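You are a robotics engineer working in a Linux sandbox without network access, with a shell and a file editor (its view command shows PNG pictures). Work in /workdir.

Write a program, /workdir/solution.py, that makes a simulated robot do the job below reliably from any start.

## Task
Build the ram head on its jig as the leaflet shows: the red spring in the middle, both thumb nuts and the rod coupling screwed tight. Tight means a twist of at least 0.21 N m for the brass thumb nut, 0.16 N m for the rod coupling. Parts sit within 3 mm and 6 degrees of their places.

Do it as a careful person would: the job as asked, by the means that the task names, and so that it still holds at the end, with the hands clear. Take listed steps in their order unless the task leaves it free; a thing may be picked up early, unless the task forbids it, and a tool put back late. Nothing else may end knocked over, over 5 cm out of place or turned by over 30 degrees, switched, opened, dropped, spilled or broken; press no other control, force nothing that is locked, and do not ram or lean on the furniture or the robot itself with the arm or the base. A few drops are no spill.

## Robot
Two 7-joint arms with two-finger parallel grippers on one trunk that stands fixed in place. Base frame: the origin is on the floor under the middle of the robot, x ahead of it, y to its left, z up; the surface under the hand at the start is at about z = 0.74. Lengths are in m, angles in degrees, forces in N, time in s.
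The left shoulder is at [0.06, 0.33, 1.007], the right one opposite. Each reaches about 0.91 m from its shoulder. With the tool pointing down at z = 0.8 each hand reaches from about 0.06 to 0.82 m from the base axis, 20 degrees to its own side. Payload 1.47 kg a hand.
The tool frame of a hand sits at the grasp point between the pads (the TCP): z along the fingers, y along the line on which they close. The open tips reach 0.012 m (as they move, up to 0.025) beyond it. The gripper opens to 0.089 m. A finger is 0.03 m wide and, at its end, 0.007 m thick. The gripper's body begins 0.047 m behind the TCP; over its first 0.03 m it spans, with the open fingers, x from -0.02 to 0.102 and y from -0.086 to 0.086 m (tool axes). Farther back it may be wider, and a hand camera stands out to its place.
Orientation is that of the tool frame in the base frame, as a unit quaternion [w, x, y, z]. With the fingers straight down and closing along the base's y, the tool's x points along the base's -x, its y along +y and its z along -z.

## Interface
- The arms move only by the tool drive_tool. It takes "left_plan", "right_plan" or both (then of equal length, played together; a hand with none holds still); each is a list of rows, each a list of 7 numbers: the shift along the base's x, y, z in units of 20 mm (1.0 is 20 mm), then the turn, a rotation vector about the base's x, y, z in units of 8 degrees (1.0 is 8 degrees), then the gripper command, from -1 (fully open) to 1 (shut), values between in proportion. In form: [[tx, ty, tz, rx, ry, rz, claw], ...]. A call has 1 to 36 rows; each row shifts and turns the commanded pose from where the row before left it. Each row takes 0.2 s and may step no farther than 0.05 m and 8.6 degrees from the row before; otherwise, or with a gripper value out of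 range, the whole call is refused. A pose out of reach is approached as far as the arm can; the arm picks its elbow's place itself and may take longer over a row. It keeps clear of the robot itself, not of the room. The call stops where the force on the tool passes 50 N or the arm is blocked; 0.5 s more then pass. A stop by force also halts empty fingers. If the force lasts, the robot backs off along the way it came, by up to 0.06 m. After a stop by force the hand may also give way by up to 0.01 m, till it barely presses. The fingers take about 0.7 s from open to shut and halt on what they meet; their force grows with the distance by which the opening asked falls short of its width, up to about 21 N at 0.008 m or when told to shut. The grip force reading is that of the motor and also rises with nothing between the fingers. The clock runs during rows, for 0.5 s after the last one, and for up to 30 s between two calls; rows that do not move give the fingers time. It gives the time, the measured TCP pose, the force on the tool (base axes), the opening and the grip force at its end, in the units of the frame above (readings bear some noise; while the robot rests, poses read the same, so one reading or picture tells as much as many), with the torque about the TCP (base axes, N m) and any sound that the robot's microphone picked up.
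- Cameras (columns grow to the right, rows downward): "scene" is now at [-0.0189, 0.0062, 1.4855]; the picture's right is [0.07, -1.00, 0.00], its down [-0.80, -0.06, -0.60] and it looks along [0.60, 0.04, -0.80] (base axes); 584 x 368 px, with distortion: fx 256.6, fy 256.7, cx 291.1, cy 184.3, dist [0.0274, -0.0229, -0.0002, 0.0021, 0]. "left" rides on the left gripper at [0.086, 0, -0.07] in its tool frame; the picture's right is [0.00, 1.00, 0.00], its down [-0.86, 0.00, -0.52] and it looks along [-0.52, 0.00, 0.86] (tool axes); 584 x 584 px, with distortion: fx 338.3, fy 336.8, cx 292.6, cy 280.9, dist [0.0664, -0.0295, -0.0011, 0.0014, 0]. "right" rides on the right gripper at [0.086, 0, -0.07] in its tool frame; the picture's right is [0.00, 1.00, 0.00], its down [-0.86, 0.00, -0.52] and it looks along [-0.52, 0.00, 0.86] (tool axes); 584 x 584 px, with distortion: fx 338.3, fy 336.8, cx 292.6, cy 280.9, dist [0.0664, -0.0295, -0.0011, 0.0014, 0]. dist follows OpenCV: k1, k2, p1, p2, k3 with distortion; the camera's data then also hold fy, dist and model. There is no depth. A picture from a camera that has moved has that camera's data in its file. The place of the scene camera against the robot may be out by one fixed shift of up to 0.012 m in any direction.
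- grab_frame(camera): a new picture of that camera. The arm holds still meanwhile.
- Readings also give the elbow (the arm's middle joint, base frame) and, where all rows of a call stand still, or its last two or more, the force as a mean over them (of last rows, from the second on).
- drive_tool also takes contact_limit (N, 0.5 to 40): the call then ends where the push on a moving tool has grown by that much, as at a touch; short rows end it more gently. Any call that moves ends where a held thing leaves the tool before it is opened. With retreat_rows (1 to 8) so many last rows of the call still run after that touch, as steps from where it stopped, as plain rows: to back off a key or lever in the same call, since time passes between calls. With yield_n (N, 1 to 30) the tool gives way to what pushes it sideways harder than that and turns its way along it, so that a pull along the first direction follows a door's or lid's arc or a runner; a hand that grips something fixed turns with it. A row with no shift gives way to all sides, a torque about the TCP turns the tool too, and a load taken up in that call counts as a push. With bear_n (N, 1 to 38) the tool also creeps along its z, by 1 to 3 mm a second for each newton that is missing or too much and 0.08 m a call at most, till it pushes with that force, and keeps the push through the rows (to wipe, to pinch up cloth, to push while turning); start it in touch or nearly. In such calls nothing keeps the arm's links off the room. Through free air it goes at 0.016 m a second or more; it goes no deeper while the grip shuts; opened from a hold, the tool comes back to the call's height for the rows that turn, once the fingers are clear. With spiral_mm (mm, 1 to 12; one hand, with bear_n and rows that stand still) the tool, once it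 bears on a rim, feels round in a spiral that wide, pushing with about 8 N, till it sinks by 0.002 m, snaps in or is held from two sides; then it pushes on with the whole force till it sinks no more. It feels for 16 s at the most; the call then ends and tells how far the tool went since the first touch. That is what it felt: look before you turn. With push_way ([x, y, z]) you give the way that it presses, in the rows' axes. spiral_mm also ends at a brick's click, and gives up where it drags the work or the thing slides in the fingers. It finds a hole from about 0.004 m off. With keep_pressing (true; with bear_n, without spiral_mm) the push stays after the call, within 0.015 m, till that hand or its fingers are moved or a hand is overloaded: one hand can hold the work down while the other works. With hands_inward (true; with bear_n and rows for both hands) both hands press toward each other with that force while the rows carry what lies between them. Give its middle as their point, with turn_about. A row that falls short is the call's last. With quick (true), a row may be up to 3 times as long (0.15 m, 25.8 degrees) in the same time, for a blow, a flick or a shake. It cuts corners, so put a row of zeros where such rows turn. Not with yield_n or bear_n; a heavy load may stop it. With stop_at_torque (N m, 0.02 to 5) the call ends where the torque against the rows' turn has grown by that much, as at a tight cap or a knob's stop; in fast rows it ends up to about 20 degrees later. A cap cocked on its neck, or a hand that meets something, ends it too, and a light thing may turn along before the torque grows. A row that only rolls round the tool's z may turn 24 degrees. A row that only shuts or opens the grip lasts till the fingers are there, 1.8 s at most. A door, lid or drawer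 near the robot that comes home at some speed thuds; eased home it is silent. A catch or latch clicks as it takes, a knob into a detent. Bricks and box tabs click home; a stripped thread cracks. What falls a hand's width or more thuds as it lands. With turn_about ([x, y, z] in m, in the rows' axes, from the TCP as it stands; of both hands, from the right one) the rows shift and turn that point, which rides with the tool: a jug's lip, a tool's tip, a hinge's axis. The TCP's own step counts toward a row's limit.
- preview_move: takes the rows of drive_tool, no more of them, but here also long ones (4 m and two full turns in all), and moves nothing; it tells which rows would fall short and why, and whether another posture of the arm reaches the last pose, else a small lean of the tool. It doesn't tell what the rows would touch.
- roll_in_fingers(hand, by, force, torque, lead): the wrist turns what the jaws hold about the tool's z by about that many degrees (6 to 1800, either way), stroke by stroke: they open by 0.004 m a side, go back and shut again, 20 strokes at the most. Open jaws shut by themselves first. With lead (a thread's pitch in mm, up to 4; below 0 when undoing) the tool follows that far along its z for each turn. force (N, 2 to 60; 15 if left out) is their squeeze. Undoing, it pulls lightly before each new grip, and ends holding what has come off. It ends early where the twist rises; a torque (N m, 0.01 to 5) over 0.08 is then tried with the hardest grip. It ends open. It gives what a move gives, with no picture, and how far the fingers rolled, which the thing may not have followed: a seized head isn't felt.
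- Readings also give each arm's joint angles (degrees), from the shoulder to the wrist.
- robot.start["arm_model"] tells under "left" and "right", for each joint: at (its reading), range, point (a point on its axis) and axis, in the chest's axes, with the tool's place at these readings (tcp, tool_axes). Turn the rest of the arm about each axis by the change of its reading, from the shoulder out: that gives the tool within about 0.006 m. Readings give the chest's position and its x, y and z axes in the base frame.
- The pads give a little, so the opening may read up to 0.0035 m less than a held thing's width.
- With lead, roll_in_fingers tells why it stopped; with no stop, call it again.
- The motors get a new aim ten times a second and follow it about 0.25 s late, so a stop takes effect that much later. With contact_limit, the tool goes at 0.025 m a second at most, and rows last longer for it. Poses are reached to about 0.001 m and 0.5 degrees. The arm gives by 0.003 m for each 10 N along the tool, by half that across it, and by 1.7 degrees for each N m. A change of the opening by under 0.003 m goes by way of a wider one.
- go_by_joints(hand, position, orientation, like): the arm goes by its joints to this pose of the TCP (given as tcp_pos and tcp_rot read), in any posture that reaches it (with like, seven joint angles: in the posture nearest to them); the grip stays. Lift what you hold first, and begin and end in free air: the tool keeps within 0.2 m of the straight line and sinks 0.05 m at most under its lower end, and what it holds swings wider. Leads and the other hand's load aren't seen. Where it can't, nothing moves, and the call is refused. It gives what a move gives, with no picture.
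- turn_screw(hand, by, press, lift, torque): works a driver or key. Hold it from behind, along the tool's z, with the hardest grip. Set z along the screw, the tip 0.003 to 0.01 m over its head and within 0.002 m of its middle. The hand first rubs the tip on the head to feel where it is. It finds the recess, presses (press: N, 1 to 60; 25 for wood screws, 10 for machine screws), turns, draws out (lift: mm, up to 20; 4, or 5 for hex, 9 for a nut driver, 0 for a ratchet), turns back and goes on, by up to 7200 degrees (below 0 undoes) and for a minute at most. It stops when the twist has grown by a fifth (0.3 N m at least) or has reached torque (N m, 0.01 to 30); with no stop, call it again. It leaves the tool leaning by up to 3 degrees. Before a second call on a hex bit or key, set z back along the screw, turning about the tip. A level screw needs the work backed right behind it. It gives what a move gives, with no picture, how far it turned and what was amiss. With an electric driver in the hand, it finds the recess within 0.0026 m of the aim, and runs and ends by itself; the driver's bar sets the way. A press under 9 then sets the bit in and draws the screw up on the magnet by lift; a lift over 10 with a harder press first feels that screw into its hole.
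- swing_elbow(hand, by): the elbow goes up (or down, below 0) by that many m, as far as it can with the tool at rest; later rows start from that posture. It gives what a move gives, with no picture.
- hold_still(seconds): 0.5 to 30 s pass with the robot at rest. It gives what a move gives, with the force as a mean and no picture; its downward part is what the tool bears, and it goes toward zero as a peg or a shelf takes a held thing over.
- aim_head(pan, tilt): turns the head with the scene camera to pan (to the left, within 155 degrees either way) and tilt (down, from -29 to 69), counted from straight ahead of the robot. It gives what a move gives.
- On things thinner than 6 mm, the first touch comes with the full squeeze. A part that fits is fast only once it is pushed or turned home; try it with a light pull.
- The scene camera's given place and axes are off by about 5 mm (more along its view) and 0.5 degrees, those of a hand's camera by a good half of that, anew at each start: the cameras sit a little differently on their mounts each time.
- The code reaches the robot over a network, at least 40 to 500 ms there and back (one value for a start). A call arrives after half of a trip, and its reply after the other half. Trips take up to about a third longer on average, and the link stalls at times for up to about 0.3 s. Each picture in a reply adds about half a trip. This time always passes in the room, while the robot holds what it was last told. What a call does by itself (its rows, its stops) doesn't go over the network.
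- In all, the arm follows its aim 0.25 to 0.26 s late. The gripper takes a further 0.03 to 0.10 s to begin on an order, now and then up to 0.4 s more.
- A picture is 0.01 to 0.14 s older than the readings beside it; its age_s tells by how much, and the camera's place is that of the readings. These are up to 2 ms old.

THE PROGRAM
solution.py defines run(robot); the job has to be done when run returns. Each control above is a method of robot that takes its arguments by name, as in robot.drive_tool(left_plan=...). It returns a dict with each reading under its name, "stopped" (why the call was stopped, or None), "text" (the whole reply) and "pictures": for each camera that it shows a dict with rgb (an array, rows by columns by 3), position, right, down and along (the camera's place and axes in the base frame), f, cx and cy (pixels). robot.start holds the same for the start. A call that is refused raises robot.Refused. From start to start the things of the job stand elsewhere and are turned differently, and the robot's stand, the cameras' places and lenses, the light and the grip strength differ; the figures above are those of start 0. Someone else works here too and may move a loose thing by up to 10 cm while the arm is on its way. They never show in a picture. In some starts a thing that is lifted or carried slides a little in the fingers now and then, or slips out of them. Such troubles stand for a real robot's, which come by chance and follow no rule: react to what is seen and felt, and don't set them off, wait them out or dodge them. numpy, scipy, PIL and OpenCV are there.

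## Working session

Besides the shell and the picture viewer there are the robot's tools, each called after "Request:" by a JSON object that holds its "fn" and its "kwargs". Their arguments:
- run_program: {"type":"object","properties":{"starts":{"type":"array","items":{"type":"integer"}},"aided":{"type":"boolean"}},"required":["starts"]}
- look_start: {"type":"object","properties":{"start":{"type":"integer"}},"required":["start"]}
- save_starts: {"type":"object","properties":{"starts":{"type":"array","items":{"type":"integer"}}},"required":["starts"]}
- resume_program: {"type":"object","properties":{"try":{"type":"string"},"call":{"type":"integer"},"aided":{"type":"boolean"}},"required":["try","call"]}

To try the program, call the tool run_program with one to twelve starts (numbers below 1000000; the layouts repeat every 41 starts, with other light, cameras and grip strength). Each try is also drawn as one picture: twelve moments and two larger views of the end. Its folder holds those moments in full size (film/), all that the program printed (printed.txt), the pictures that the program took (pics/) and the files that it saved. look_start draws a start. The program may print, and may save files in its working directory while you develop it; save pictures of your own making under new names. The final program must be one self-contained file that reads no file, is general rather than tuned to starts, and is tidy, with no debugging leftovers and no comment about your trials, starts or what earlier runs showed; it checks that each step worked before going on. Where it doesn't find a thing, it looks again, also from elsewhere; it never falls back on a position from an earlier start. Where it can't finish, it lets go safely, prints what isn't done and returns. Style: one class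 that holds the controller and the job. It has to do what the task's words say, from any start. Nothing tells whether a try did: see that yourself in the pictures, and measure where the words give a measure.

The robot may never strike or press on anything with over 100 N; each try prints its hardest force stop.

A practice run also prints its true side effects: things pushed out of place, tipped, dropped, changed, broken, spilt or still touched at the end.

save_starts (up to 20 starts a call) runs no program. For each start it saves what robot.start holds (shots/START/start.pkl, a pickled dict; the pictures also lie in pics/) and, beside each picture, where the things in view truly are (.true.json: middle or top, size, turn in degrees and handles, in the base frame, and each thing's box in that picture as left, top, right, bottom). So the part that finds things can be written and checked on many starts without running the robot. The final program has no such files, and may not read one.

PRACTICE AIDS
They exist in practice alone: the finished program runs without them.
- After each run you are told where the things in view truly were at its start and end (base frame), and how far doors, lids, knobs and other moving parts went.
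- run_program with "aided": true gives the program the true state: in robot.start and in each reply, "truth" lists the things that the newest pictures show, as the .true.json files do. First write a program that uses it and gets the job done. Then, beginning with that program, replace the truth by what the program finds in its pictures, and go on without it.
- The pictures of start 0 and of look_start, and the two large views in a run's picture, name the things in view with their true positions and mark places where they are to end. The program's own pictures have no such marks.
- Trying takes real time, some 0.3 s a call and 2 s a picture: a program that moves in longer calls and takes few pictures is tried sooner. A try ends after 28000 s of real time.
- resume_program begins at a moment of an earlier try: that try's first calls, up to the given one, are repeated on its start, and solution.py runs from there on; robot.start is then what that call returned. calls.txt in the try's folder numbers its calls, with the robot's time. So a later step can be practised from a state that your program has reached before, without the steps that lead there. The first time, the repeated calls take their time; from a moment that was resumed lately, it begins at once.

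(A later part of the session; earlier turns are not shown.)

```bash
cd /workdir/dev; ls; wc -l p*.py dbg.py; cat dt.sh sm.sh
```

```text
a1.py
a10.py
a11.py
a12.py
a13.py
a14.py
a15.py
a16.py
a17.py
a2.py
a3.py
a4.py
a5.py
a6.py
a7.py
a8.py
a9.py
b1.py
b2.py
b3.py
b4.py
b5.py
ba.py
ba0.npy
ba1.npy
ba2.py
base.py
build.sh
c1.py
c2.py
c3.py
c4.py
clean.py
dbg.py
dt.sh
e1.py
e10.py
e11.py
e12.py
e13.py
e2.py
e3.py
e4.py
e5.py
e6.py
e7.py
e8.py
e9.py
ed.py
ex1.py
ex2.py
ex3.py
ex4.py
ex5.py
ex6.py
ex7.py
jigs.py
lay.py
meas.py
mech.py
mon.sh
ov.py
p0_head.py
p1_motion.py
p2_vision.py
p3_plan.py
p4_job.py
prof.py
rl.py
sm.sh
t0.py
t1.py
t2.py
tp.py
tv.py
util.py
vis0.py
  355 p0_head.py
  160 p1_motion.py
  508 p2_vision.py
  203 p3_plan.py
  349 p4_job.py
   45 prof.py
  165 dbg.py
 1785 total
#!/bin/bash
awk -v a=$2 -v b=$3 '$1>=a && $1<=b' /workdir/runs/$1/log.txt | grep -v -E '   part| look |SEEN' | sed -e 's/TRUE //g' -e 's/yellow spring/ys/g' -e 's/ram //g' -e "s/{'contact_limit': \([0-9]*\)}/cl\1/" -e 's/stopped in row//' -e 's/the force on the tool changed.*/touch/' -e 's/, / /g' -e 's/  */ /g' | cut -c1-${4:-230}
#!/bin/bash
# sm.sh run from to : summary lines
awk -v a=${2:-0} -v b=${3:-99999} '$1>=a && $1<=b' /workdir/runs/$1/log.txt | grep -E "${4:-MOVE|HOVER|HOLD|INSERT|PRINT|END|PARTS|ODD|TWIST|NONE}" | sed -e 's/views \[.*//' -e 's/TRUE //g' -e 's/yellow spring/ys/g' -e 's/red spring/rs/g' -e 's/ram //g' -e 's/  */ /g' | cut -c1-190
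```

```bash
cd /workdir/dev; cat p0_head.py p1_motion.py
```

```text
"""Build the press ram head on its jig, step by step as the leaflet shows.

The hand cameras survey the bench and are calibrated on the jig. Each part is then looked at
closely, taken with a grip that clears its neighbours, felt into its seat and checked there.
"""

import itertools
from contextlib import suppress
from functools import lru_cache, partial
from types import SimpleNamespace as Record

import cv2
import numpy as np
from numpy.linalg import inv, norm
from scipy import ndimage
from scipy.optimize import least_squares
from scipy.spatial.transform import Rotation

MM = 0.001
AHEAD, LEFT, UP = np.eye(3)

# The robot.
SIDE = {"right": -1, "left": 1}
SHOULDER = {hand: np.array([0.06, 0.33 * side, 1.007]) for hand, side in SIDE.items()}
UPPER_ARM, FOREARM, FOREARM_BEND = 0.2977, 0.351, np.radians(12.8)
WRIST_BACK, WRIST_OFFSET, REACH = 0.247, 0.076, 0.87
FULL_GAP = 89 * MM
DOWN = np.diag([-1.0, 1.0, -1.0])
TILTS = (0, 1, 2, 3, 4, 5, 7, 9, 12, 16, 20, 25, 30, 35, 45, 50, 55, -5, -10, -15, -20, -25, -30, -35)
PARKED_JOINTS, SHOULDER_WOUND = [0, -39, -18, 135, -11, 82, -102], 125

# Handling: the height from which a part is looked at, how much wider than a part the fingers
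# open on the bench and on the jig, where the hands pass parts, and what such a stop costs.
HOVER = 65 * MM
PICK_PLAY, SEAT_PLAY = 14 * MM, 5 * MM
HANDOVER, STOP_COST, TIP_COST, WORST_COST = (0.46, 0.0), 2.5, 11.0, 14.0
PATIENCE = 36

# Where a hole is felt for, in mm along and across the fingers' pads and in degrees of turn.
PROBES = [(0, 0, 0), (0, 0, 0), (1.8, 0, 0), (-1.8, 0, 0), (0, 1.5, 0), (0, -1.5, 0),
          (0, 0, 1.3), (0, 0, -1.3), (3.8, 0, 0), (-3.8, 0, 0)]

# Views of the bench (the camera's x and distance from the middle, and the tool's tilt), and close
# views of a place (the wrist's turn, the tool's tilt, and how far short of it the camera aims).
BENCH_VIEWS = [(0.55, 0.47, 12), (0.55, 0.28, 12), (0.55, 0.09, 12),
               (0.71, 0.09, 35), (0.71, 0.28, 35), (0.71, 0.47, 35)]
CLOSE_VIEWS = [(80, 0, 0.07), (0, 30, 0.02), (-80, 0, 0.07), (-130, 0, 0.06)]

# Fitting: by what share a shape may look too large or small, and the weight of a whole
# outline in one picture (per square pixel) against what was known before.
SIZE_DOUBT, EDGE_TRUST = 0.025, 80.0

# The scores at which a loose part counts as surely found, and as worth going for.
SURE, LIKELY = 0.6, 0.45

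# The bench, and the part of it that is mapped (x and y limits).
BENCH_Z = 0.74
AREA = (0.15, 1.15, -0.8, 0.8)
RACK_TOP, FLANGE_TOP, CROCKERY_TOP = 32 * MM, 4.5 * MM, 0.13
LEAFLET_HALF, LEAFLET_SLOPE, LEAFLET_TOP = 0.31, 2.9, 0.28

# The jig; heights count from the bench.
GUIDE_TOP, GUIDE_RADIUS = 52 * MM, 76 * MM
HOLE_RING, HOLE_RADIUS = 41.5 * MM, 8.5 * MM
STUD_TOP = 109.5 * MM
FOOT_HALF, FOOT_TOP = 88 * MM, 11 * MM
HOLES = [(0.0, 0.0)] + [(HOLE_RING * np.cos(a), HOLE_RING * np.sin(a))
                        for a in np.radians(np.arange(0, 360, 60))]
STUDS = [(0.0, -62 * MM), (0.0, 62 * MM)]
THREAD_PITCH_MM = 1.25


def shape(body, holes=(), face=0, grip=0, colour="grey", count=0, fallen=(90,), rock=0):
    """A turned part, in mm: stacked cylinders (radius, bottom, top) and holes (x, y, radius).

    The holes open in the top of cylinder `face`; the fingers hold cylinder `grip`. When it has
    fallen it rests at one of some slants; let go at the slant `rock`, it rocks onto its foot.
    """
    body = np.array(body, float) * MM
    return Record(body=body, holes=np.array(holes, float).reshape(-1, 3) * MM, face=body[face],
                  grip=body[grip], width=2 * body[grip, 0], middle=body[grip, 1:].mean() * UP,
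                  height=body[:, 2].max(), radius=body[:, 0].max(), colour=colour, count=count,
                  fallen=fallen, rock=rock)


SHAPES = {
    "punch": shape([(6, 0, 2.8), (8, 2.8, 39), (10.8, 39, 49), (4.5, 49, 57), (2.8, 57, 59.5)],
                   face=2, grip=2, count=7, fallen=(85.6,)),
    "red spring": shape([(9.8, 0, 25)], [(0, 0, 5)], colour="red", count=1, rock=15),
    "yellow spring": shape([(9.8, 0, 25)], [(0, 0, 5)], colour="yellow", count=6, rock=15),
    "sleeve": shape([(8.8, 0, 36)], [(0, 0, 4.7)], count=2, rock=5),
    "back plate": shape([(75.7, 0, 7), (13.8, 7, 29), (4, 29, 40.5)],
                        [(0, 62, 5), (0, -62, 5)], grip=1, count=1, fallen=()),
    "thumb nut": shape([(8.4, 0, 5), (13.4, 5, 16)], [(0, 0, 4.8)], face=1, grip=1,
                       colour="yellow", count=2, fallen=(90, 180), rock=15),
    "coupling": shape([(15.2, 0, 17.6), (7, 17.6, 27.6), (10.9, 27.6, 34)], face=2, count=1,
                      fallen=(90, 104, 180), rock=20),
    "guide": shape([(75.6, 42, 51.2)], [(x / MM, y / MM, 8.5) for x, y in HOLES]),
    "hole": shape([(8.5, 51.1, 51.2)]),
    "stud": shape([(4, 52, 109)]),
}
PARTS = [kind for kind, form in SHAPES.items() if form.count]

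# The leaflet's steps. Heights of the part's foot, in mm: where it ends, where the hand takes
# it to, where it meets the hole or stud, and how low it must be before the fingers may open.
# Last comes the twist that is asked for.
STEPS = [
    ("punch", HOLES, 13, 22, 52, 32, None),
    ("red spring", HOLES[:1], 62, 62, 73, 67, None),
    ("yellow spring", HOLES[1:], 62, 62, 73, 67, None),
    ("sleeve", STUDS, 52, 52, 109.5, 62, None),
    ("back plate", HOLES[:1], 88, 88, 109.5, 93, None),
    ("thumb nut", STUDS, 95, 95, 109.5, 104.5, 0.21),
    ("coupling", HOLES[:1], 117, 117, 129, 126, 0.16),
]


def unit(v):
    return v / norm(v, axis=-1, keepdims=True)


def frame(position=(0.0, 0.0, 0.0), rotation=np.eye(3)):
    pose = np.eye(4)
    pose[:3, :3], pose[:3, 3] = rotation, position
    return pose


def carry(pose, points):
    """Points given in a pose's axes, expressed in its parent's."""
    return np.asarray(points) @ pose[:3, :3].T + pose[:3, 3]


def turn(vector):
    return Rotation.from_rotvec(vector).as_matrix()


def spin(degrees):
    return frame(rotation=turn(np.radians(degrees) * UP))


TURNS = np.array([spin(angle) for angle in range(0, 360, 10)])


def raised(pose, height):
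    return frame(height * UP) @ pose


def nudge(pose, twist, pivot):
    """Shift a pose by twist[:3] and turn it by twist[3:] about a pivot."""
    rotation = turn(twist[3:])
    return frame(pivot + twist[:3] + rotation @ (pose[:3, 3] - pivot), rotation @ pose[:3, :3])


def slide(direction):
    return np.r_[direction, 0.0, 0.0, 0.0]


def swivel(axis):
    return np.r_[0.0, 0.0, 0.0, axis]


def attitude(yaw, tilt, roll=0.0):
    """Tool axes: fingers down, leant about their closing line (camera up), then yawed."""
    return Rotation.from_euler("ZYX", [yaw, tilt, roll], degrees=True).as_matrix() @ DOWN


def lean(pose):
    """Degrees by which a pose's z axis is off the vertical."""
    return np.degrees(np.arccos(np.clip(pose[2, 2], -1.0, 1.0)))


def lies(pose):
    return 30 < lean(pose) < 150


def stands(pose):
    return lean(pose) <= 30


def apart(a, b):
    """Level distance between two points."""
    return float(np.hypot(a[0] - b[0], a[1] - b[1]))


def disc(radius):
    return cv2.getStructuringElement(cv2.MORPH_ELLIPSE, (2 * radius + 1,) * 2)


def bearing(hand, point):
    """The direction of a point from a shoulder, in degrees."""
    return np.degrees(np.arctan2(point[1] - SHOULDER[hand][1], point[0] - SHOULDER[hand][0]))


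def wrist_turn(hand, tools):
    """For tool poses: the degrees by which the camera is turned from facing outward."""
    heading = np.degrees(np.arctan2(-tools[:, 0, 1], tools[:, 1, 1]))
    return (heading - bearing(hand, tools[:, :3, 3].T)) % 360 - 180


def arm_reach(hand, tools):
    """For tool poses: the arm's reach to spare, and a cost for its posture (inf if it has none)."""
    axis = tools[:, :3, 2]
    wrist = flange = tools[:, :3, 3] - WRIST_BACK * axis - SHOULDER[hand]
    for _ in range(3):
        span, outward = norm(wrist, axis=1), unit(wrist * [1, 1, 0])
        sag = np.arccos(np.clip((span ** 2 + FOREARM ** 2 - UPPER_ARM ** 2) / (2 * span * FOREARM), -1, 1))
        pitch = (np.arcsin(wrist[:, 2] / span) - sag - FOREARM_BEND)[:, None]
        forearm = np.cos(pitch) * outward + np.sin(pitch) * UP
        straight = (forearm * axis).sum(1)
        offset = unit(forearm - straight[:, None] * axis)
        wrist = flange - WRIST_OFFSET * offset
    able = ((span > 0.22) & (axis[:, 2] < -0.55) & (tools[:, 2, 0] > -0.73)
            & (abs(wrist_turn(hand, tools)) < 135) & (SIDE[hand] * flange[:, 1] > -0.5))
    bent_back = (straight > 0.96) | ((offset * outward).sum(1) < 0)
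    strain = 3.0 * bent_back + 5.0 * np.maximum(-(offset * tools[:, :3, 0]).sum(1) - 0.7, 0)
    return UPPER_ARM + FOREARM - norm(wrist, axis=1), np.where(able, strain, np.inf)


def tip_depth(gap):
    """How far the fingertips reach beyond the TCP; their links swing on an arc."""
    return np.sqrt(0.055 ** 2 - (gap / 2 - 0.009) ** 2) - 0.030


def finger_boxes(gap):
    """Both fingers as boxes (low corner, high corner) in the tool's axes."""
    sections = np.array([(15, 7.5, 0, 21), (16, 11, 19, 38), (18, 21, 36, 52), (18, 35, 50, 72)]) * MM
    return [np.sort([(-half, side * gap / 2, tip_depth(gap) - end),
                     (half, side * (gap / 2 + thick), tip_depth(gap) - start)], axis=0)
            for half, thick, start, end in sections for side in (1, -1)]


@lru_cache(maxsize=None)
def gripper_points(gap_mm):
    """Points all over the fingers, the gripper's body, its camera and the wrist."""
    boxes = [(box, 5 * MM) for box in finger_boxes(gap_mm * MM)]
    boxes += [(np.array(box) * MM, step * MM) for box, step in (
        ([(-24, -64, -80), (24, 64, -45)], 7), ([(-36, -58, -150), (36, 58, -80)], 9),
        ([(-60, -25, -160), (-36, 25, -102)], 9), ([(-45, -45, -210), (45, 45, -150)], 15),
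        ([(70, -18, -92), (105, 18, -58)], 7), ([(36, -18, -125), (116, 18, -72)], 8),
        ([(-105, -105, -290), (105, 105, -210)], 25))]
    points = []
    for (low, high), step in boxes:
        axes = [np.linspace(a, b, int(np.ceil((b - a) / step)) + 1) for a, b in zip(low, high)]
        block = np.stack(np.meshgrid(*axes), -1).reshape(-1, 3)
        points.append(block[(np.isclose(block, low) | np.isclose(block, high)).any(1)])
    return np.concatenate(points)


@lru_cache(maxsize=None)
def circle_points(x, y, radius, z, weight):
    """Rows of a point on a level circle, the circle's direction there, and a weight."""
    angle = np.linspace(0, 2 * np.pi, int(np.clip(radius / MM * 3.5, 16, 60)), endpoint=False)
    cos, sin, one = np.cos(angle), np.sin(angle), np.ones_like(angle)
    return np.array([x + radius * cos, y + radius * sin, z * one, -sin, cos, 0 * one, weight * one]).T


@lru_cache(maxsize=None)
def part_points(kind):
    """Points on the rims of a part, in its own axes."""
    angle = np.linspace(0, 2 * np.pi, 32, endpoint=False)
    return np.concatenate([np.c_[r * np.cos(angle), r * np.sin(angle), np.full(32, z)]
                           for r, bottom, top in SHAPES[kind].body for z in (bottom, top)])


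def cylinders(parts):
    """The cylinders that some parts are made of, each as the points on its two rims."""
    return [rims for part in parts
            for rims in np.split(carry(part.pose, part_points(part.kind)), len(SHAPES[part.kind].body))]


def resting(kind, x, y, floor, slant=0.0, heading=0.0):
    """A part's pose with its grip band over a point and its lowest rim on a floor."""
    rotation = Rotation.from_euler("ZY", [heading, slant], degrees=True).as_matrix()
    middle = rotation @ SHAPES[kind].middle
    lowest = (part_points(kind) @ rotation[2]).min()
    return frame([x - middle[0], y - middle[1], floor - lowest], rotation)


@lru_cache(maxsize=None)
def attitudes(kind):
    """Poses in which a part that was dropped may come to rest, as on a floor at the origin."""
    form = SHAPES[kind]
    steepest = max(form.fallen, default=36)
    slants = {0, *form.fallen, *range(0, int(steepest) + 20, 18 if form.fallen else 8)} - {90} | {*form.fallen}
    return [resting(kind, 0.0, 0.0, 0.0, slant, heading) for slant in sorted(slants) if slant <= 180
            for heading in np.linspace(0, 360, 1 + int(np.sin(np.radians(slant)) * max(form.height, 25 * MM) / (1.3 * MM)), False)]


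def settled(kind, pose, floor):
    """The pose in which a part comes to rest when it is let go just over a floor."""
    slant = min((0, *SHAPES[kind].fallen), key=lambda option: abs(option - lean(pose)))
    heading = np.degrees(np.arctan2(-pose[0, 1], pose[1, 1]))
    return resting(kind, *carry(pose, SHAPES[kind].middle)[:2], floor, slant, heading)


def turned_over(kind, pose):
    return pose @ frame(SHAPES[kind].height * UP, DOWN)


def pad_places(kind, section, slant, yaw, tilts, places):
    """Grips on a section of a part, at some places on the pads (across and depth, in mm).

    A good grip is upright, well inside the pads, long on the part and, at both of the tool's
    tilts, clear of the floor. A yaw of 90 degrees against a lying part takes it by its ends.
    """
    form = SHAPES[kind]
    width, middle, band = 2 * section[0], section[1:].mean() * UP, np.arange(*section[1:], 0.5 * MM)[:, None] * UP
    if yaw % 180:
        width, middle = form.height, form.height / 2 * UP
        band = middle + np.arange(-form.body[-1, 0], form.body[-1, 0], 0.5 * MM)[:, None] * AHEAD
    rotation = attitude(yaw, tilts[0]).T @ turn(np.radians(slant) * LEFT)
    tip, ups = tip_depth(width), np.array([attitude(0, tilt)[2] for tilt in tilts]).T
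    ledge = max((top for radius, _, top in form.body if 2 * radius > form.width), default=0.0)
    toes = (np.array([(15 * MM, 0, tip), (-15 * MM, 0, tip)]) @ ups).min(0) - ledge
    found = []
    for across, depth in places:
        hold = frame([across * MM, 0, tip - depth * MM] - rotation @ middle, rotation)
        x, _, z = carry(hold, band).T
        length = 0.5 * ((abs(x) < 14 * MM) & (z < tip - MM)).sum()
        rims = carry(hold, part_points(kind))
        toe = (toes - (rims @ ups).min(0)).min() / MM
        pinched = (abs(rims[:, 1]) > width / 2 + MM) & (abs(rims[:, 0]) < 18 * MM) & (rims[:, 2] < tip)
        cost = (0.07 * np.abs(tilts).mean() + 0.06 * abs(across) + 0.04 * abs(depth + len(band) / 4 - 17)
                + 0.2 * max(min(len(band) / 2 - 3, 12) - length, 0) + 0.5 * max(3.9 - toe, 0) + (yaw % 180 > 0))
        if length >= 3 and toe >= 2 and not pinched.any():
            found.append(Record(cost=cost, hold=hold, width=width, play=PICK_PLAY))
    return sorted(found, key=lambda grip: grip.cost)


@lru_cache(maxsize=None)
def grips(kind, slant, goal):
    """The ways to take a part at one slant and to set it down at another, cheapest first."""
    coarse = list(itertools.product((0, 5, -5, 9, -9), (12, 8.5, 6.5, 5, 3.5, 2, 0, -2)))
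    fine = list(itertools.product(range(-14, 15), range(-5, 9)))
    left_lying = 30 < min(slant, goal) and max(slant, goal) < 150
    form, found = SHAPES[kind], []
    longest = max(form.body, key=lambda section: section[2] - section[1])
    for yaw, tilt in itertools.product((0, 90, 180, 270) if left_lying else (0, 180), TILTS):
        tilts = tilt, tilt + (goal - slant) * np.cos(np.radians(yaw))
        if not min(TILTS) - 1.5 < tilts[1] < max(TILTS) + 1.5:
            continue
        if left_lying:
            roomy = [grip for section in np.unique([form.grip, form.grip if yaw % 180 else longest], axis=0)
                     for grip in pad_places(kind, section, slant, yaw, tilts, coarse if tilt % 5 == 0 else [])]
            found += roomy + [Record(**{**vars(g), "cost": g.cost + 1.5, "play": PICK_PLAY / 2}) for g in roomy]
        elif slant != goal:
            found += pad_places(kind, form.grip, slant, yaw, tilts, fine)[:2]
        elif yaw == 0:
            found += pad_places(kind, form.grip, slant, yaw, tilts, coarse)
    return sorted(found, key=lambda grip: grip.cost)


def fit_to_screw(kind, hold):
    """Whether a held part lies so nearly on the tool's axis that the wrist can screw it."""
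    return lean(hold) > 174.5 and abs(carry(hold, SHAPES[kind].middle)[0]) < 2.5 * MM


class RamHeadBuilder:
    """The robot's controller and its job. A step that goes wrong raises RuntimeError.

    Parts and seats are records with a kind and a pose; a pose's origin is the part's foot.
    A hold is a part's pose in the tool's axes.
    """

    def __init__(self, robot):
        self.robot, self.readings = robot, robot.start
        self.camera_in_tool = {
            hand: inv(self.tool(hand)) @ self.camera_pose(robot.start["pictures"][hand]) for hand in SIDE}
        self.mount_error = {hand: np.eye(4) for hand in SIDE}
        self.opening = dict.fromkeys(SIDE, FULL_GAP)
        self.mat = {}
        self.jig, self.bench = None, BENCH_Z
        self.relief = np.full(self.grid(MM, 0.0).shape[:2], BENCH_Z, np.float32)
        self.on_mat = np.ones(self.relief.shape, bool)
        self.loose, self.seats, self.failed, self.ghosts = [], [], [], []
        self.load = None
        self.hand = None
        self.scans = 0

    @property
    def fitted(self):
        return [seat for seat in self.seats if seat.filled]

    # ------------------------------------------------------------------ moving

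    def tool(self, hand):
        w, x, y, z = self.readings[f"{hand}_tcp_rot"]
        return frame(self.readings[f"{hand}_tcp_pos"], Rotation.from_quat([x, y, z, w]).as_matrix())

    def gap(self, hand):
        return self.readings[f"{hand}_finger_gap"]

    def joints(self, hand):
        return np.array(self.readings[f"{hand}_joint angles"])

    def stance(self, hand, pose=None):
        """A tool pose, by default the present one, as x, y, z, yaw, tilt and roll.

        The yaw is counted so that going straight between stances keeps the wrist in its range.
        """
        forearm, bend, roll = self.joints(hand)[4:]
        wrist = roll + forearm * max(np.cos(np.radians(bend)), 0.0) if pose is None else 0.0
        pose = self.tool(hand) if pose is None else pose
        angles = Rotation.from_matrix(pose[:3, :3] @ DOWN).as_euler("ZYX", degrees=True)
        near = bearing(hand, pose[:3, 3]) + SIDE[hand] * (wrist + 180)
        angles[0] += 360 * round((near - angles[0]) / 360)
        return np.r_[pose[:3, 3], angles]

    @staticmethod
    def waypoints(stances, stride):
        """Tool poses along straight lines through stances, each within a row of the last."""
        way = [stances[0]]
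        for goal in stances[1:]:
            change = goal - way[-1]
            count = int(np.ceil(max(norm(change[:3]) / stride, norm(change[3:]) / 7.8, 1)))
            way += list(np.linspace(way[-1], goal, count + 1)[1:])
        return np.array([frame(stance[:3], attitude(*stance[3:])) for stance in way])

    def command(self, control, **arguments):
        """Use a control of the robot; returns why it stopped early, if it did."""
        self.readings = getattr(self.robot, control)(**arguments)
        gap = self.gap(self.load.hand) if self.load else FULL_GAP
        if gap < 4 * MM and self.load:
            self.load = None
            raise RuntimeError("the part slipped out of the fingers")
        if self.load and gap < 0.8 * self.load.gap:
            self.load.gap, self.load.hold = gap, inv(self.tool(self.load.hand)) @ raised(self.held_pose(), -12 * MM)
            raise RuntimeError("the part slid down to a thinner section")
        return self.readings["stopped"]

    def play(self, hand, steps, **options):
        """Drive a hand by steps, each a shift in m and a rotation vector in degrees."""
        claw = float(np.clip(1 - 2 * self.opening[hand] / FULL_GAP, -1, 1))
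        rows = [[*np.round(step / np.repeat([0.02, 8.0], 3), 4).tolist(), claw] for step in steps]
        for first in range(0, len(rows), 36):
            stopped = self.command("drive_tool", **{f"{hand}_plan": rows[first:first + 36]}, **options)
            if stopped:
                return stopped
        return None

    def drive(self, hand, stances, stride, **options):
        poses = self.waypoints([self.stance(hand), *stances], stride)
        turns = Rotation.from_matrix(poses[1:, :3, :3] @ np.swapaxes(poses[:-1, :3, :3], 1, 2))
        return self.play(hand, np.c_[np.diff(poses[:, :3, 3], axis=0), turns.as_rotvec(degrees=True)],
                         **options)

    def move(self, hand, *stances, stride=40 * MM):
        """Move through free air, and make sure that the hand has arrived."""
        for _ in range(2):
            stopped = self.drive(hand, stances, stride)
            if stopped:
                raise RuntimeError(f"the {hand} arm was stopped: {stopped}")
            miss, stances = self.stance(hand) - stances[-1], stances[-1:]
            if norm(miss[:3]) < 8 * MM and norm(miss[3:]) < 3:
                return
        raise RuntimeError(f"the {hand} arm fell short of its goal")

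    def feel(self, hand, goal, limit):
        """Go slowly to a pose nearby; true if a push of `limit` N ended the move."""
        here, there = self.stance(hand), self.stance(hand, goal)
        there[3] += 360 * round((here[3] - there[3]) / 360)
        return self.drive(hand, [there], 20 * MM, contact_limit=limit) is not None

    def rise(self, hand, height):
        """Go straight up to a height, unless the hand is there already."""
        stance = self.stance(hand)
        if stance[2] < height - 3 * MM:
            stance[2] = height
            self.move(hand, stance, stride=20 * MM)

    def set_fingers(self, hand, opening):
        self.opening[hand] = opening
        self.play(hand, np.zeros((1, 6)))

    def travel(self, hand, goal, opening=None):
        """Take a hand to a pose: straight up, across over all that is on the way, and down."""
        start, goal = self.stance(hand), self.stance(hand, goal)
        body = gripper_points(round(max(self.gap(hand), opening or 0.0) / MM))
        if self.load and self.load.hand == hand:
            body = np.r_[body, carry(self.load.hold, part_points(self.load.kind))]
        ground = np.maximum(cv2.dilate(self.terrain(), disc(12)), self.bench + SHAPES["punch"].height + 4 * MM)
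        middle = (start + goal) / 2
        inward = np.r_[unit(SHOULDER[hand][:2] - middle[:2]), np.zeros(4)]
        ways = []
        for pull in (0.0, 0.05, 0.12, 0.2):
            way = np.array([start, middle + pull * inward, goal])
            poses = self.waypoints(way, 20 * MM)
            cruise = (poses[:, 2, 3] - self.headroom(poses, body, [ground])[0]).max() + 8 * MM
            way[:, 2] = np.maximum(way[:, 2], cruise)
            overreach = max(0.0, -arm_reach(hand, self.waypoints(way, 20 * MM))[0].min())
            ways.append((cruise + 0.3 * pull + 20 * overreach, way))
        way = min(ways, key=lambda option: option[0])[1]
        self.rise(hand, way[0, 2])
        self.opening[hand] = self.opening[hand] if opening is None else opening
        self.move(hand, *way[1:])
        if way[2, 2] > goal[2] + 3 * MM and self.drive(hand, [goal], 20 * MM, contact_limit=8):
            raise RuntimeError(f"the {hand} hand met something on its way down")

    def park(self, hand):
        """Take a hand out of the way, and there bring its elbow back up if it has wandered."""
        side = SIDE[hand]
        self.travel(hand, frame([0.33, 0.45 * side, 1.05], attitude(90 * side, 0)))
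        if abs(self.joints(hand)[0] - PARKED_JOINTS[0]) > 35:
            with suppress(self.robot.Refused):
                self.command("go_by_joints", hand=hand, position=self.readings[f"{hand}_tcp_pos"],
                             orientation=self.readings[f"{hand}_tcp_rot"], like=PARKED_JOINTS)

    def engage(self, hand):
        """Make a hand the working one; the other gets out of its way."""
        if self.hand != hand:
            self.park(next(other for other in SIDE if other != hand))
            self.hand = hand
        if abs(self.joints(hand)[0]) > SHOULDER_WOUND:
            self.park(hand)
```

```bash
cd /workdir/dev; cat p2_vision.py | head -270
```

```text
    # ------------------------------------------------------------------ pictures

    @staticmethod
    def camera_pose(picture):
        left, _, right = np.linalg.svd(np.array([picture[k] for k in ("right", "down", "along")]).T)
        return frame(picture["position"], left @ right)

    def look(self, hand):
        self.command("hold_still", seconds=0.5)
        return self.make_view(hand, self.robot.grab_frame(camera=hand)["pictures"][hand], self.gap(hand))

    def make_view(self, hand, picture, gap):
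        """Prepare a hand camera's picture: its edges, and where it is not blocked."""
        view = Record(hand=hand, given=self.camera_pose(picture), gap=gap, masks={},
                      focal=np.array([picture["f"], picture.get("fy", picture["f"])]),
                      centre=np.array([picture["cx"], picture["cy"]]),
                      dist=np.array(picture.get("dist", np.zeros(5)), float),
                      rgb=np.array(picture["rgb"], np.uint8))
        view.tool = view.given @ inv(self.camera_in_tool[hand])
        view.tensor, view.edges = self.edge_field(view.rgb)
        self.mount(view)
        return view

    def mount(self, view, solids=()):
        """Place a view by its camera's calibration, and note how far down each pixel's sight is clear.

        The gripper and known solids block it; a broad solid leaves clear what may lie on it.
        """
        def broad(points):
            return np.ptp(points[:, 0]) > 0.1

        def silhouette(points):
            return cv2.convexHull(self.project(view, points, clip=False).astype(np.int32))

        view.pose = view.given @ self.mount_error[view.hand]
        clear = np.ones(view.rgb.shape[:2], np.float32)
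        fingers = [carry(view.tool, list(itertools.product(*box.T))) for box in finger_boxes(view.gap)]
        for points in sorted(solids, key=lambda solid: solid[:, 2].max() + 2 * MM * broad(solid)):
            cv2.fillConvexPoly(clear, silhouette(points), broad(points) * (view.pose[2, 3] - points[:, 2].max() + MM))
            cv2.polylines(clear, [silhouette(points), silhouette(points[len(points) // 2:])], True, 0)
        for points in fingers:
            cv2.fillConvexPoly(clear, silhouette(points), 0)
        clear[int(0.925 * len(clear)):] = 0
        view.clear = cv2.erode(clear, np.ones((5, 5)), borderValue=0)

    def show(self, view, image, points):
        """What an image of a view shows at some points in the base frame, and which are in sight."""
        pixels = self.project(view, points)
        return self.sample(image, pixels), self.sample(view.clear, pixels) > view.pose[2, 3] - points[..., 2]

    def in_sight(self, view, points):
        return self.show(view, view.clear, points)[1]

    @staticmethod
    def project(view, points, pose=None, clip=True):
        """Pixels of points in the base frame; points far outside the view go to (-1, -1)."""
        pose = (view.pose if pose is None else pose).astype(points.dtype)
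        local = (points - pose[:3, 3]) @ pose[:3, :3]
        depth = np.maximum(local[..., 2], 5 * MM)
        x, y = local[..., 0] / depth, local[..., 1] / depth
        wide = x * x + y * y
        r2 = np.minimum(wide, 2.0)
        k1, k2, p1, p2, k3 = view.dist.tolist()
        radial = 1 + r2 * (k1 + r2 * (k2 + r2 * k3))
        pixels = np.stack([x * radial + 2 * p1 * x * y + p2 * (r2 + 2 * x * x),
                           y * radial + p1 * (r2 + 2 * y * y) + 2 * p2 * x * y], -1)
        pixels *= view.focal
        pixels += view.centre
        if clip:
            pixels[wide >= 2.0] = -1.0
        return pixels

    @staticmethod
    def sample(image, pixels):
        """Image values at any array of pixel positions; zero outside."""
        flat = pixels.reshape(-1, 2)
        padded = np.zeros((len(flat) // 256 + 1, 256, 2), np.float32)
        padded.reshape(-1, 2)[:len(flat)] = flat
        values = cv2.remap(image, padded, None, cv2.INTER_LINEAR)
        values = values.reshape((-1,) + image.shape[2:])[:len(flat)]
        return values.reshape(pixels.shape[:-1] + image.shape[2:])

    @staticmethod
    def edge_field(rgb):
        """The colour gradient's tensor, and its direction (doubled angle) scaled to 1 on edges."""
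        smooth = cv2.GaussianBlur(rgb.astype(np.float32), (0, 0), 0.8)
        gx, gy = (cv2.Scharr(smooth, cv2.CV_32F, *d, scale=1 / 32) for d in ((1, 0), (0, 1)))
        xx, yy, xy, brightness = (cv2.transform(image, np.full((1, 3), 1 / 3))
                                  for image in (gx * gx, gy * gy, gx * gy, smooth))
        peak = cv2.dilate(xx + yy, np.ones((3, 3))) + (1.3 + 0.012 * brightness) ** 2
        return cv2.merge([xx, yy, xy]), cv2.merge([(xx - yy) / peak, 2 * xy / peak])

    @staticmethod
    def tones(view):
        """A picture as logarithms: of red over green, of green, and of blue over green."""
        logs = np.log(cv2.GaussianBlur(view.rgb.astype(np.float32), (0, 0), 1.0) + 6.0)
        return logs - logs[..., 1:2] * np.float32([1, 0, 1])

    def learn_mat(self, views):
        """Take the commonest hue that each camera sees on the bench as the mat's."""
        for hand in SIDE:
            tones = np.concatenate([self.tones(v)[v.clear > 0][::7] for v in views if v.hand == hand])
            counts, *bins = np.histogram2d(*tones[:, ::2].T, bins=100, range=[(-1.25, 1.25)] * 2)
            best = np.unravel_index(ndimage.gaussian_filter(counts, 1.5).argmax(), counts.shape)
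            hue = [b[i] + 0.0125 for b, i in zip(bins, best)]
            self.mat[hand] = np.median(tones[norm(tones[:, ::2] - hue, axis=1) < 0.06], axis=0)

    def colour_mask(self, view, colour):
        """Where a view shows a colour, judged against the mat so that a colour cast drops out."""
        if not view.masks:
            red, light, blue = np.moveaxis(self.tones(view) - self.mat[view.hand], -1, 0)
            glare, bronze = view.rgb[..., :2].min(2) > 235, (red - blue > 0.27) & (blue < 0.05)
            view.masks = {
                "mat": (abs(red) < 0.11) & (abs(blue) < 0.1) & (light > -1.1),
                "yellow": (red > 0.14) & (blue < -0.12) & (red < 0.62 - 0.4 * blue) | glare,
                "red": (red > 0.62 - 0.4 * blue) & (red > 0.65),
                "grey": (red > 0.09) & (red < 0.62) & (blue < 0.45) & ~bronze | glare}
        return view.masks[colour].view(np.uint8)

    def colour_votes(self, views, points, colour):
        """For each point: how many views show a colour there, and how many see it at all."""
        shown, seen = np.zeros((2,) + points.shape[:-1], np.float32)
        for view in views:
            mask, visible = self.show(view, self.colour_mask(view, colour), points)
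            shown += mask * visible
            seen += visible
        return shown, seen

    def nearest_views(self, views, point, count):
        """The views that show a point, those that show it largest first."""
        showing = [v for v in views if self.in_sight(v, point[None])[0]]
        return sorted(showing, key=lambda v: norm(v.pose[:3, 3] - point))[:count]

    # ------------------------------------------------------------------ fitting shapes

    @staticmethod
    def hidden(form, points, eye):
        """Which points a shape hides from an eye, all in the shape's axes."""
        ray = eye - points
        rise = np.where(abs(ray[:, 2]) < 1e-9, 1e-9, ray[:, 2])
        nearest = -(points[:, :2] * ray[:, :2]).sum(1) / ((ray[:, :2] ** 2).sum(1) + 1e-12)
        covered = np.zeros(len(points), bool)
        for radius, bottom, top in form.body:
            ends = (np.array([[min(bottom + 0.2 * MM, top - 0.2 * MM)], [top - 0.2 * MM]])
                    - points[:, 2]) / rise
            start, end = np.maximum(ends.min(0), 0.0), np.minimum(ends.max(0), 1.0)
            closest = points[:, :2] + np.clip(nearest, start, end)[:, None] * ray[:, :2]
            covered |= (start < end) & (np.hypot(*closest.T) < radius - 0.2 * MM)
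        return covered

    def outline(self, kind, pose, view, floor=0.0, coloured=False, every=1):
        """The edges that a shape shows above a floor: points in its axes, image normals, weights.

        If its colour is to count, also points just inside its silhouette and as many outside it.
        """
        form = SHAPES[kind]
        eye = carry(inv(pose), view.pose[:3, 3])
        circles = [(0.0, 0.0, r, z, 1.0 if (z == form.face[2] if eye[2] > 0 else z == bottom) else 0.4)
                   for r, bottom, top in form.body for z in (bottom, top)]
        circles += [(x, y, r, form.face[2] if eye[2] > 0 else 0.0, 1.0) for x, y, r in form.holes]
        pieces = [circle_points(*circle) for circle in circles]
        off_axis = np.hypot(*eye[:2])
        for (r, bottom, top), side in itertools.product(form.body, (1, -1)):
            angle = np.arctan2(eye[1], eye[0]) + side * np.arccos(min(r / off_axis, 1.0))
            flank = [r * np.cos(angle), r * np.sin(angle), 0, 0, 0, 1, 0.7 * off_axis / norm(eye)]
            pieces.append(flank + np.arange(bottom + MM, top - 0.5 * MM, 2 * MM)[:, None] * np.eye(7)[2])
        table = np.concatenate(pieces)
        table = table[~self.hidden(form, table[:, :3], eye) & (carry(pose, table[:, :3])[:, 2] > floor)][::every]
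        points, tangents, weights = table[:, :3], table[:, 3:6], table[:, 6]
        ahead, here = self.project(view, carry(pose, [points + 0.1 * MM * tangents, points]))
        line = Record(points=points, normals=unit((ahead - here)[:, ::-1] * [1, -1] + 1e-12),
                      weights=weights / (weights.sum() + 1e-9), colour=coloured and form.colour)
        if coloured:
            aside = 3.2 * MM * unit(np.cross(tangents[::2], points[::2] - eye))
            pairs = np.array([points[::2] + aside, points[::2] - aside])
            inside = self.hidden(form, 2 * pairs.reshape(-1, 3) - eye, eye).reshape(2, -1)
            line.patches = np.r_[pairs[inside & ~inside[::-1]], pairs[~inside & inside[::-1]]]
        return line

    def share_in_sight(self, kind, pose, view, floor=0.0):
        line = self.outline(kind, pose, view, floor)
        return self.in_sight(view, carry(pose, line.points)) @ line.weights

    def agreement(self, view, line, poses):
        """How well an outline lies on the picture's edges at each of some poses; about 1 is best.

        Steel flanks mirror the mat and show hardly any edge, so a loose part's colour counts too.
        """
        def shown(image, points):
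            points = points @ np.swapaxes(poses[:, :3, :3], 1, 2) + poses[:, None, :3, 3]
            return self.show(view, image, points.astype(np.float32))

        nx, ny = line.normals.T
        edges, visible = shown(view.edges, line.points)
        along = edges[..., 0] * (nx * nx - ny * ny) + edges[..., 1] * (2 * nx * ny)
        score = (along * visible) @ line.weights / np.maximum(visible @ line.weights, 0.5)
        if line.colour:
            mask, visible = (np.split(a, 2, axis=1) for a in shown(self.colour_mask(view, line.colour), line.patches))
            inside, outside = ((m * v).sum(1) / np.maximum(v.sum(1), 0.5 * v.shape[1]) for m, v in zip(mask, visible))
            score += 0.4 * (inside - outside)
        return score

    def edge_points(self, view, line, pose, reach):
        """The picture's nearest edge along each normal of an outline, with a weight for it."""
        pixels = self.project(view, carry(pose, line.points))
        offsets = np.linspace(-reach, reach, int(8 * reach) + 1)
        tensor = self.sample(view.tensor, pixels[:, None] + line.normals[:, None] * offsets[:, None])
        nx, ny = line.normals.T[..., None]
        energy = tensor[..., 0] * nx * nx + tensor[..., 1] * ny * ny + 2 * tensor[..., 2] * nx * ny
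        strength = ndimage.gaussian_filter1d(np.sqrt(np.maximum(energy, 0.0)), 2.0, axis=1)
        peaks = (strength[:, 1:-1] >= strength[:, :-2]) & (strength[:, 1:-1] > strength[:, 2:])
        merit = peaks * strength[:, 1:-1] * np.exp(-0.5 * (offsets[1:-1] / (0.6 * reach)) ** 2)
        best = merit.argmax(1) + 1
        before, top, after = (strength[np.arange(len(best)), best + i] for i in (-1, 0, 1))
        fraction = np.clip(0.5 * (after - before) / np.maximum(2 * top - before - after, 1e-6), -1, 1)
        offset = offsets[best] + fraction * (offsets[1] - offsets[0])
        weight = line.weights * self.in_sight(view, carry(pose, line.points))
        weight *= (top / (top + 3.0)) ** 2 * (merit.max(1) > 0) / (weight.sum() + 1e-9)
        return pixels + line.normals * offset[:, None], weight

    def fit(self, kind, pose, views, freedoms, floor=0.0, coloured=False):
        """Lay a shape on the edges in some views; returns its pose and the agreement.

        Each freedom is (twist, range, step): the range is searched in such steps, and it
        also tells how far the given pose is trusted. Turns are about the grip band.
        """
        middle = SHAPES[kind].middle
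        pivot = carry(pose, middle)
        basis = np.array([twist for twist, _, _ in freedoms])
        ranges = np.array([span for _, span, _ in freedoms])
        views = [v for v in views if self.share_in_sight(kind, pose, v, floor) > 0.4]
        if not views:
            return pose, 0.0

        def lines_at(amounts):
            return [self.outline(kind, nudge(pose, amounts @ basis, pivot), v, floor, coloured) for v in views]

        def scores(amounts, lines):
            twists = amounts @ basis
            poses = np.tile(np.eye(4), (len(twists), 1, 1))
            rotations = turn(twists[:, 3:])
            poses[:, :3, :3] = rotations @ pose[:3, :3]
            poses[:, :3, 3] = pivot + twists[:, :3] + rotations @ (pose[:3, 3] - pivot)
            return np.mean([self.agreement(v, line, poses) for v, line in zip(views, lines)], 0)

        grid = np.array(list(itertools.product(*[
            np.arange(-int(span / step), int(span / step) + 1) * step for _, span, step in freedoms])))
        merit = scores(grid, lines_at(0 * ranges)) - 0.02 * norm(grid / ranges, axis=1)
        spread = np.r_[ranges / 2, SIZE_DOUBT]
        state = np.r_[grid[merit.argmax()], 0.0] / spread

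        def placed(trial):
            """The shape's pose, with its size changed by the last of the amounts."""
            *amounts, swell = trial * spread
            sizing = frame(-swell * middle, (1 + swell) * np.eye(3))
            return nudge(pose, amounts @ basis, pivot) @ sizing

        for reach in (3.0, 2.0, 1.5):
            lines = lines_at((state * spread)[:-1])
            found = [self.edge_points(v, line, placed(state), reach) for v, line in zip(views, lines)]
            misfit, *moved = (np.concatenate([
                ((self.project(v, carry(placed(trial), line.points)) - pixels) * line.normals).sum(1)
                for v, line, (pixels, _) in zip(views, lines, found)])
                for trial in [state, *(state + 0.01 * np.eye(len(state)))])
            slopes, step = (moved - misfit) / 0.01, 0 * state
            trust = EDGE_TRUST * np.concatenate([weight for _, weight in found])
            for _ in range(6):
                pull = slopes * trust / (1 + ((misfit + step @ slopes) / 0.6) ** 2)
                step = -np.linalg.solve(pull @ slopes.T + np.eye(len(state)), pull @ misfit + state)
            state = state + step
```

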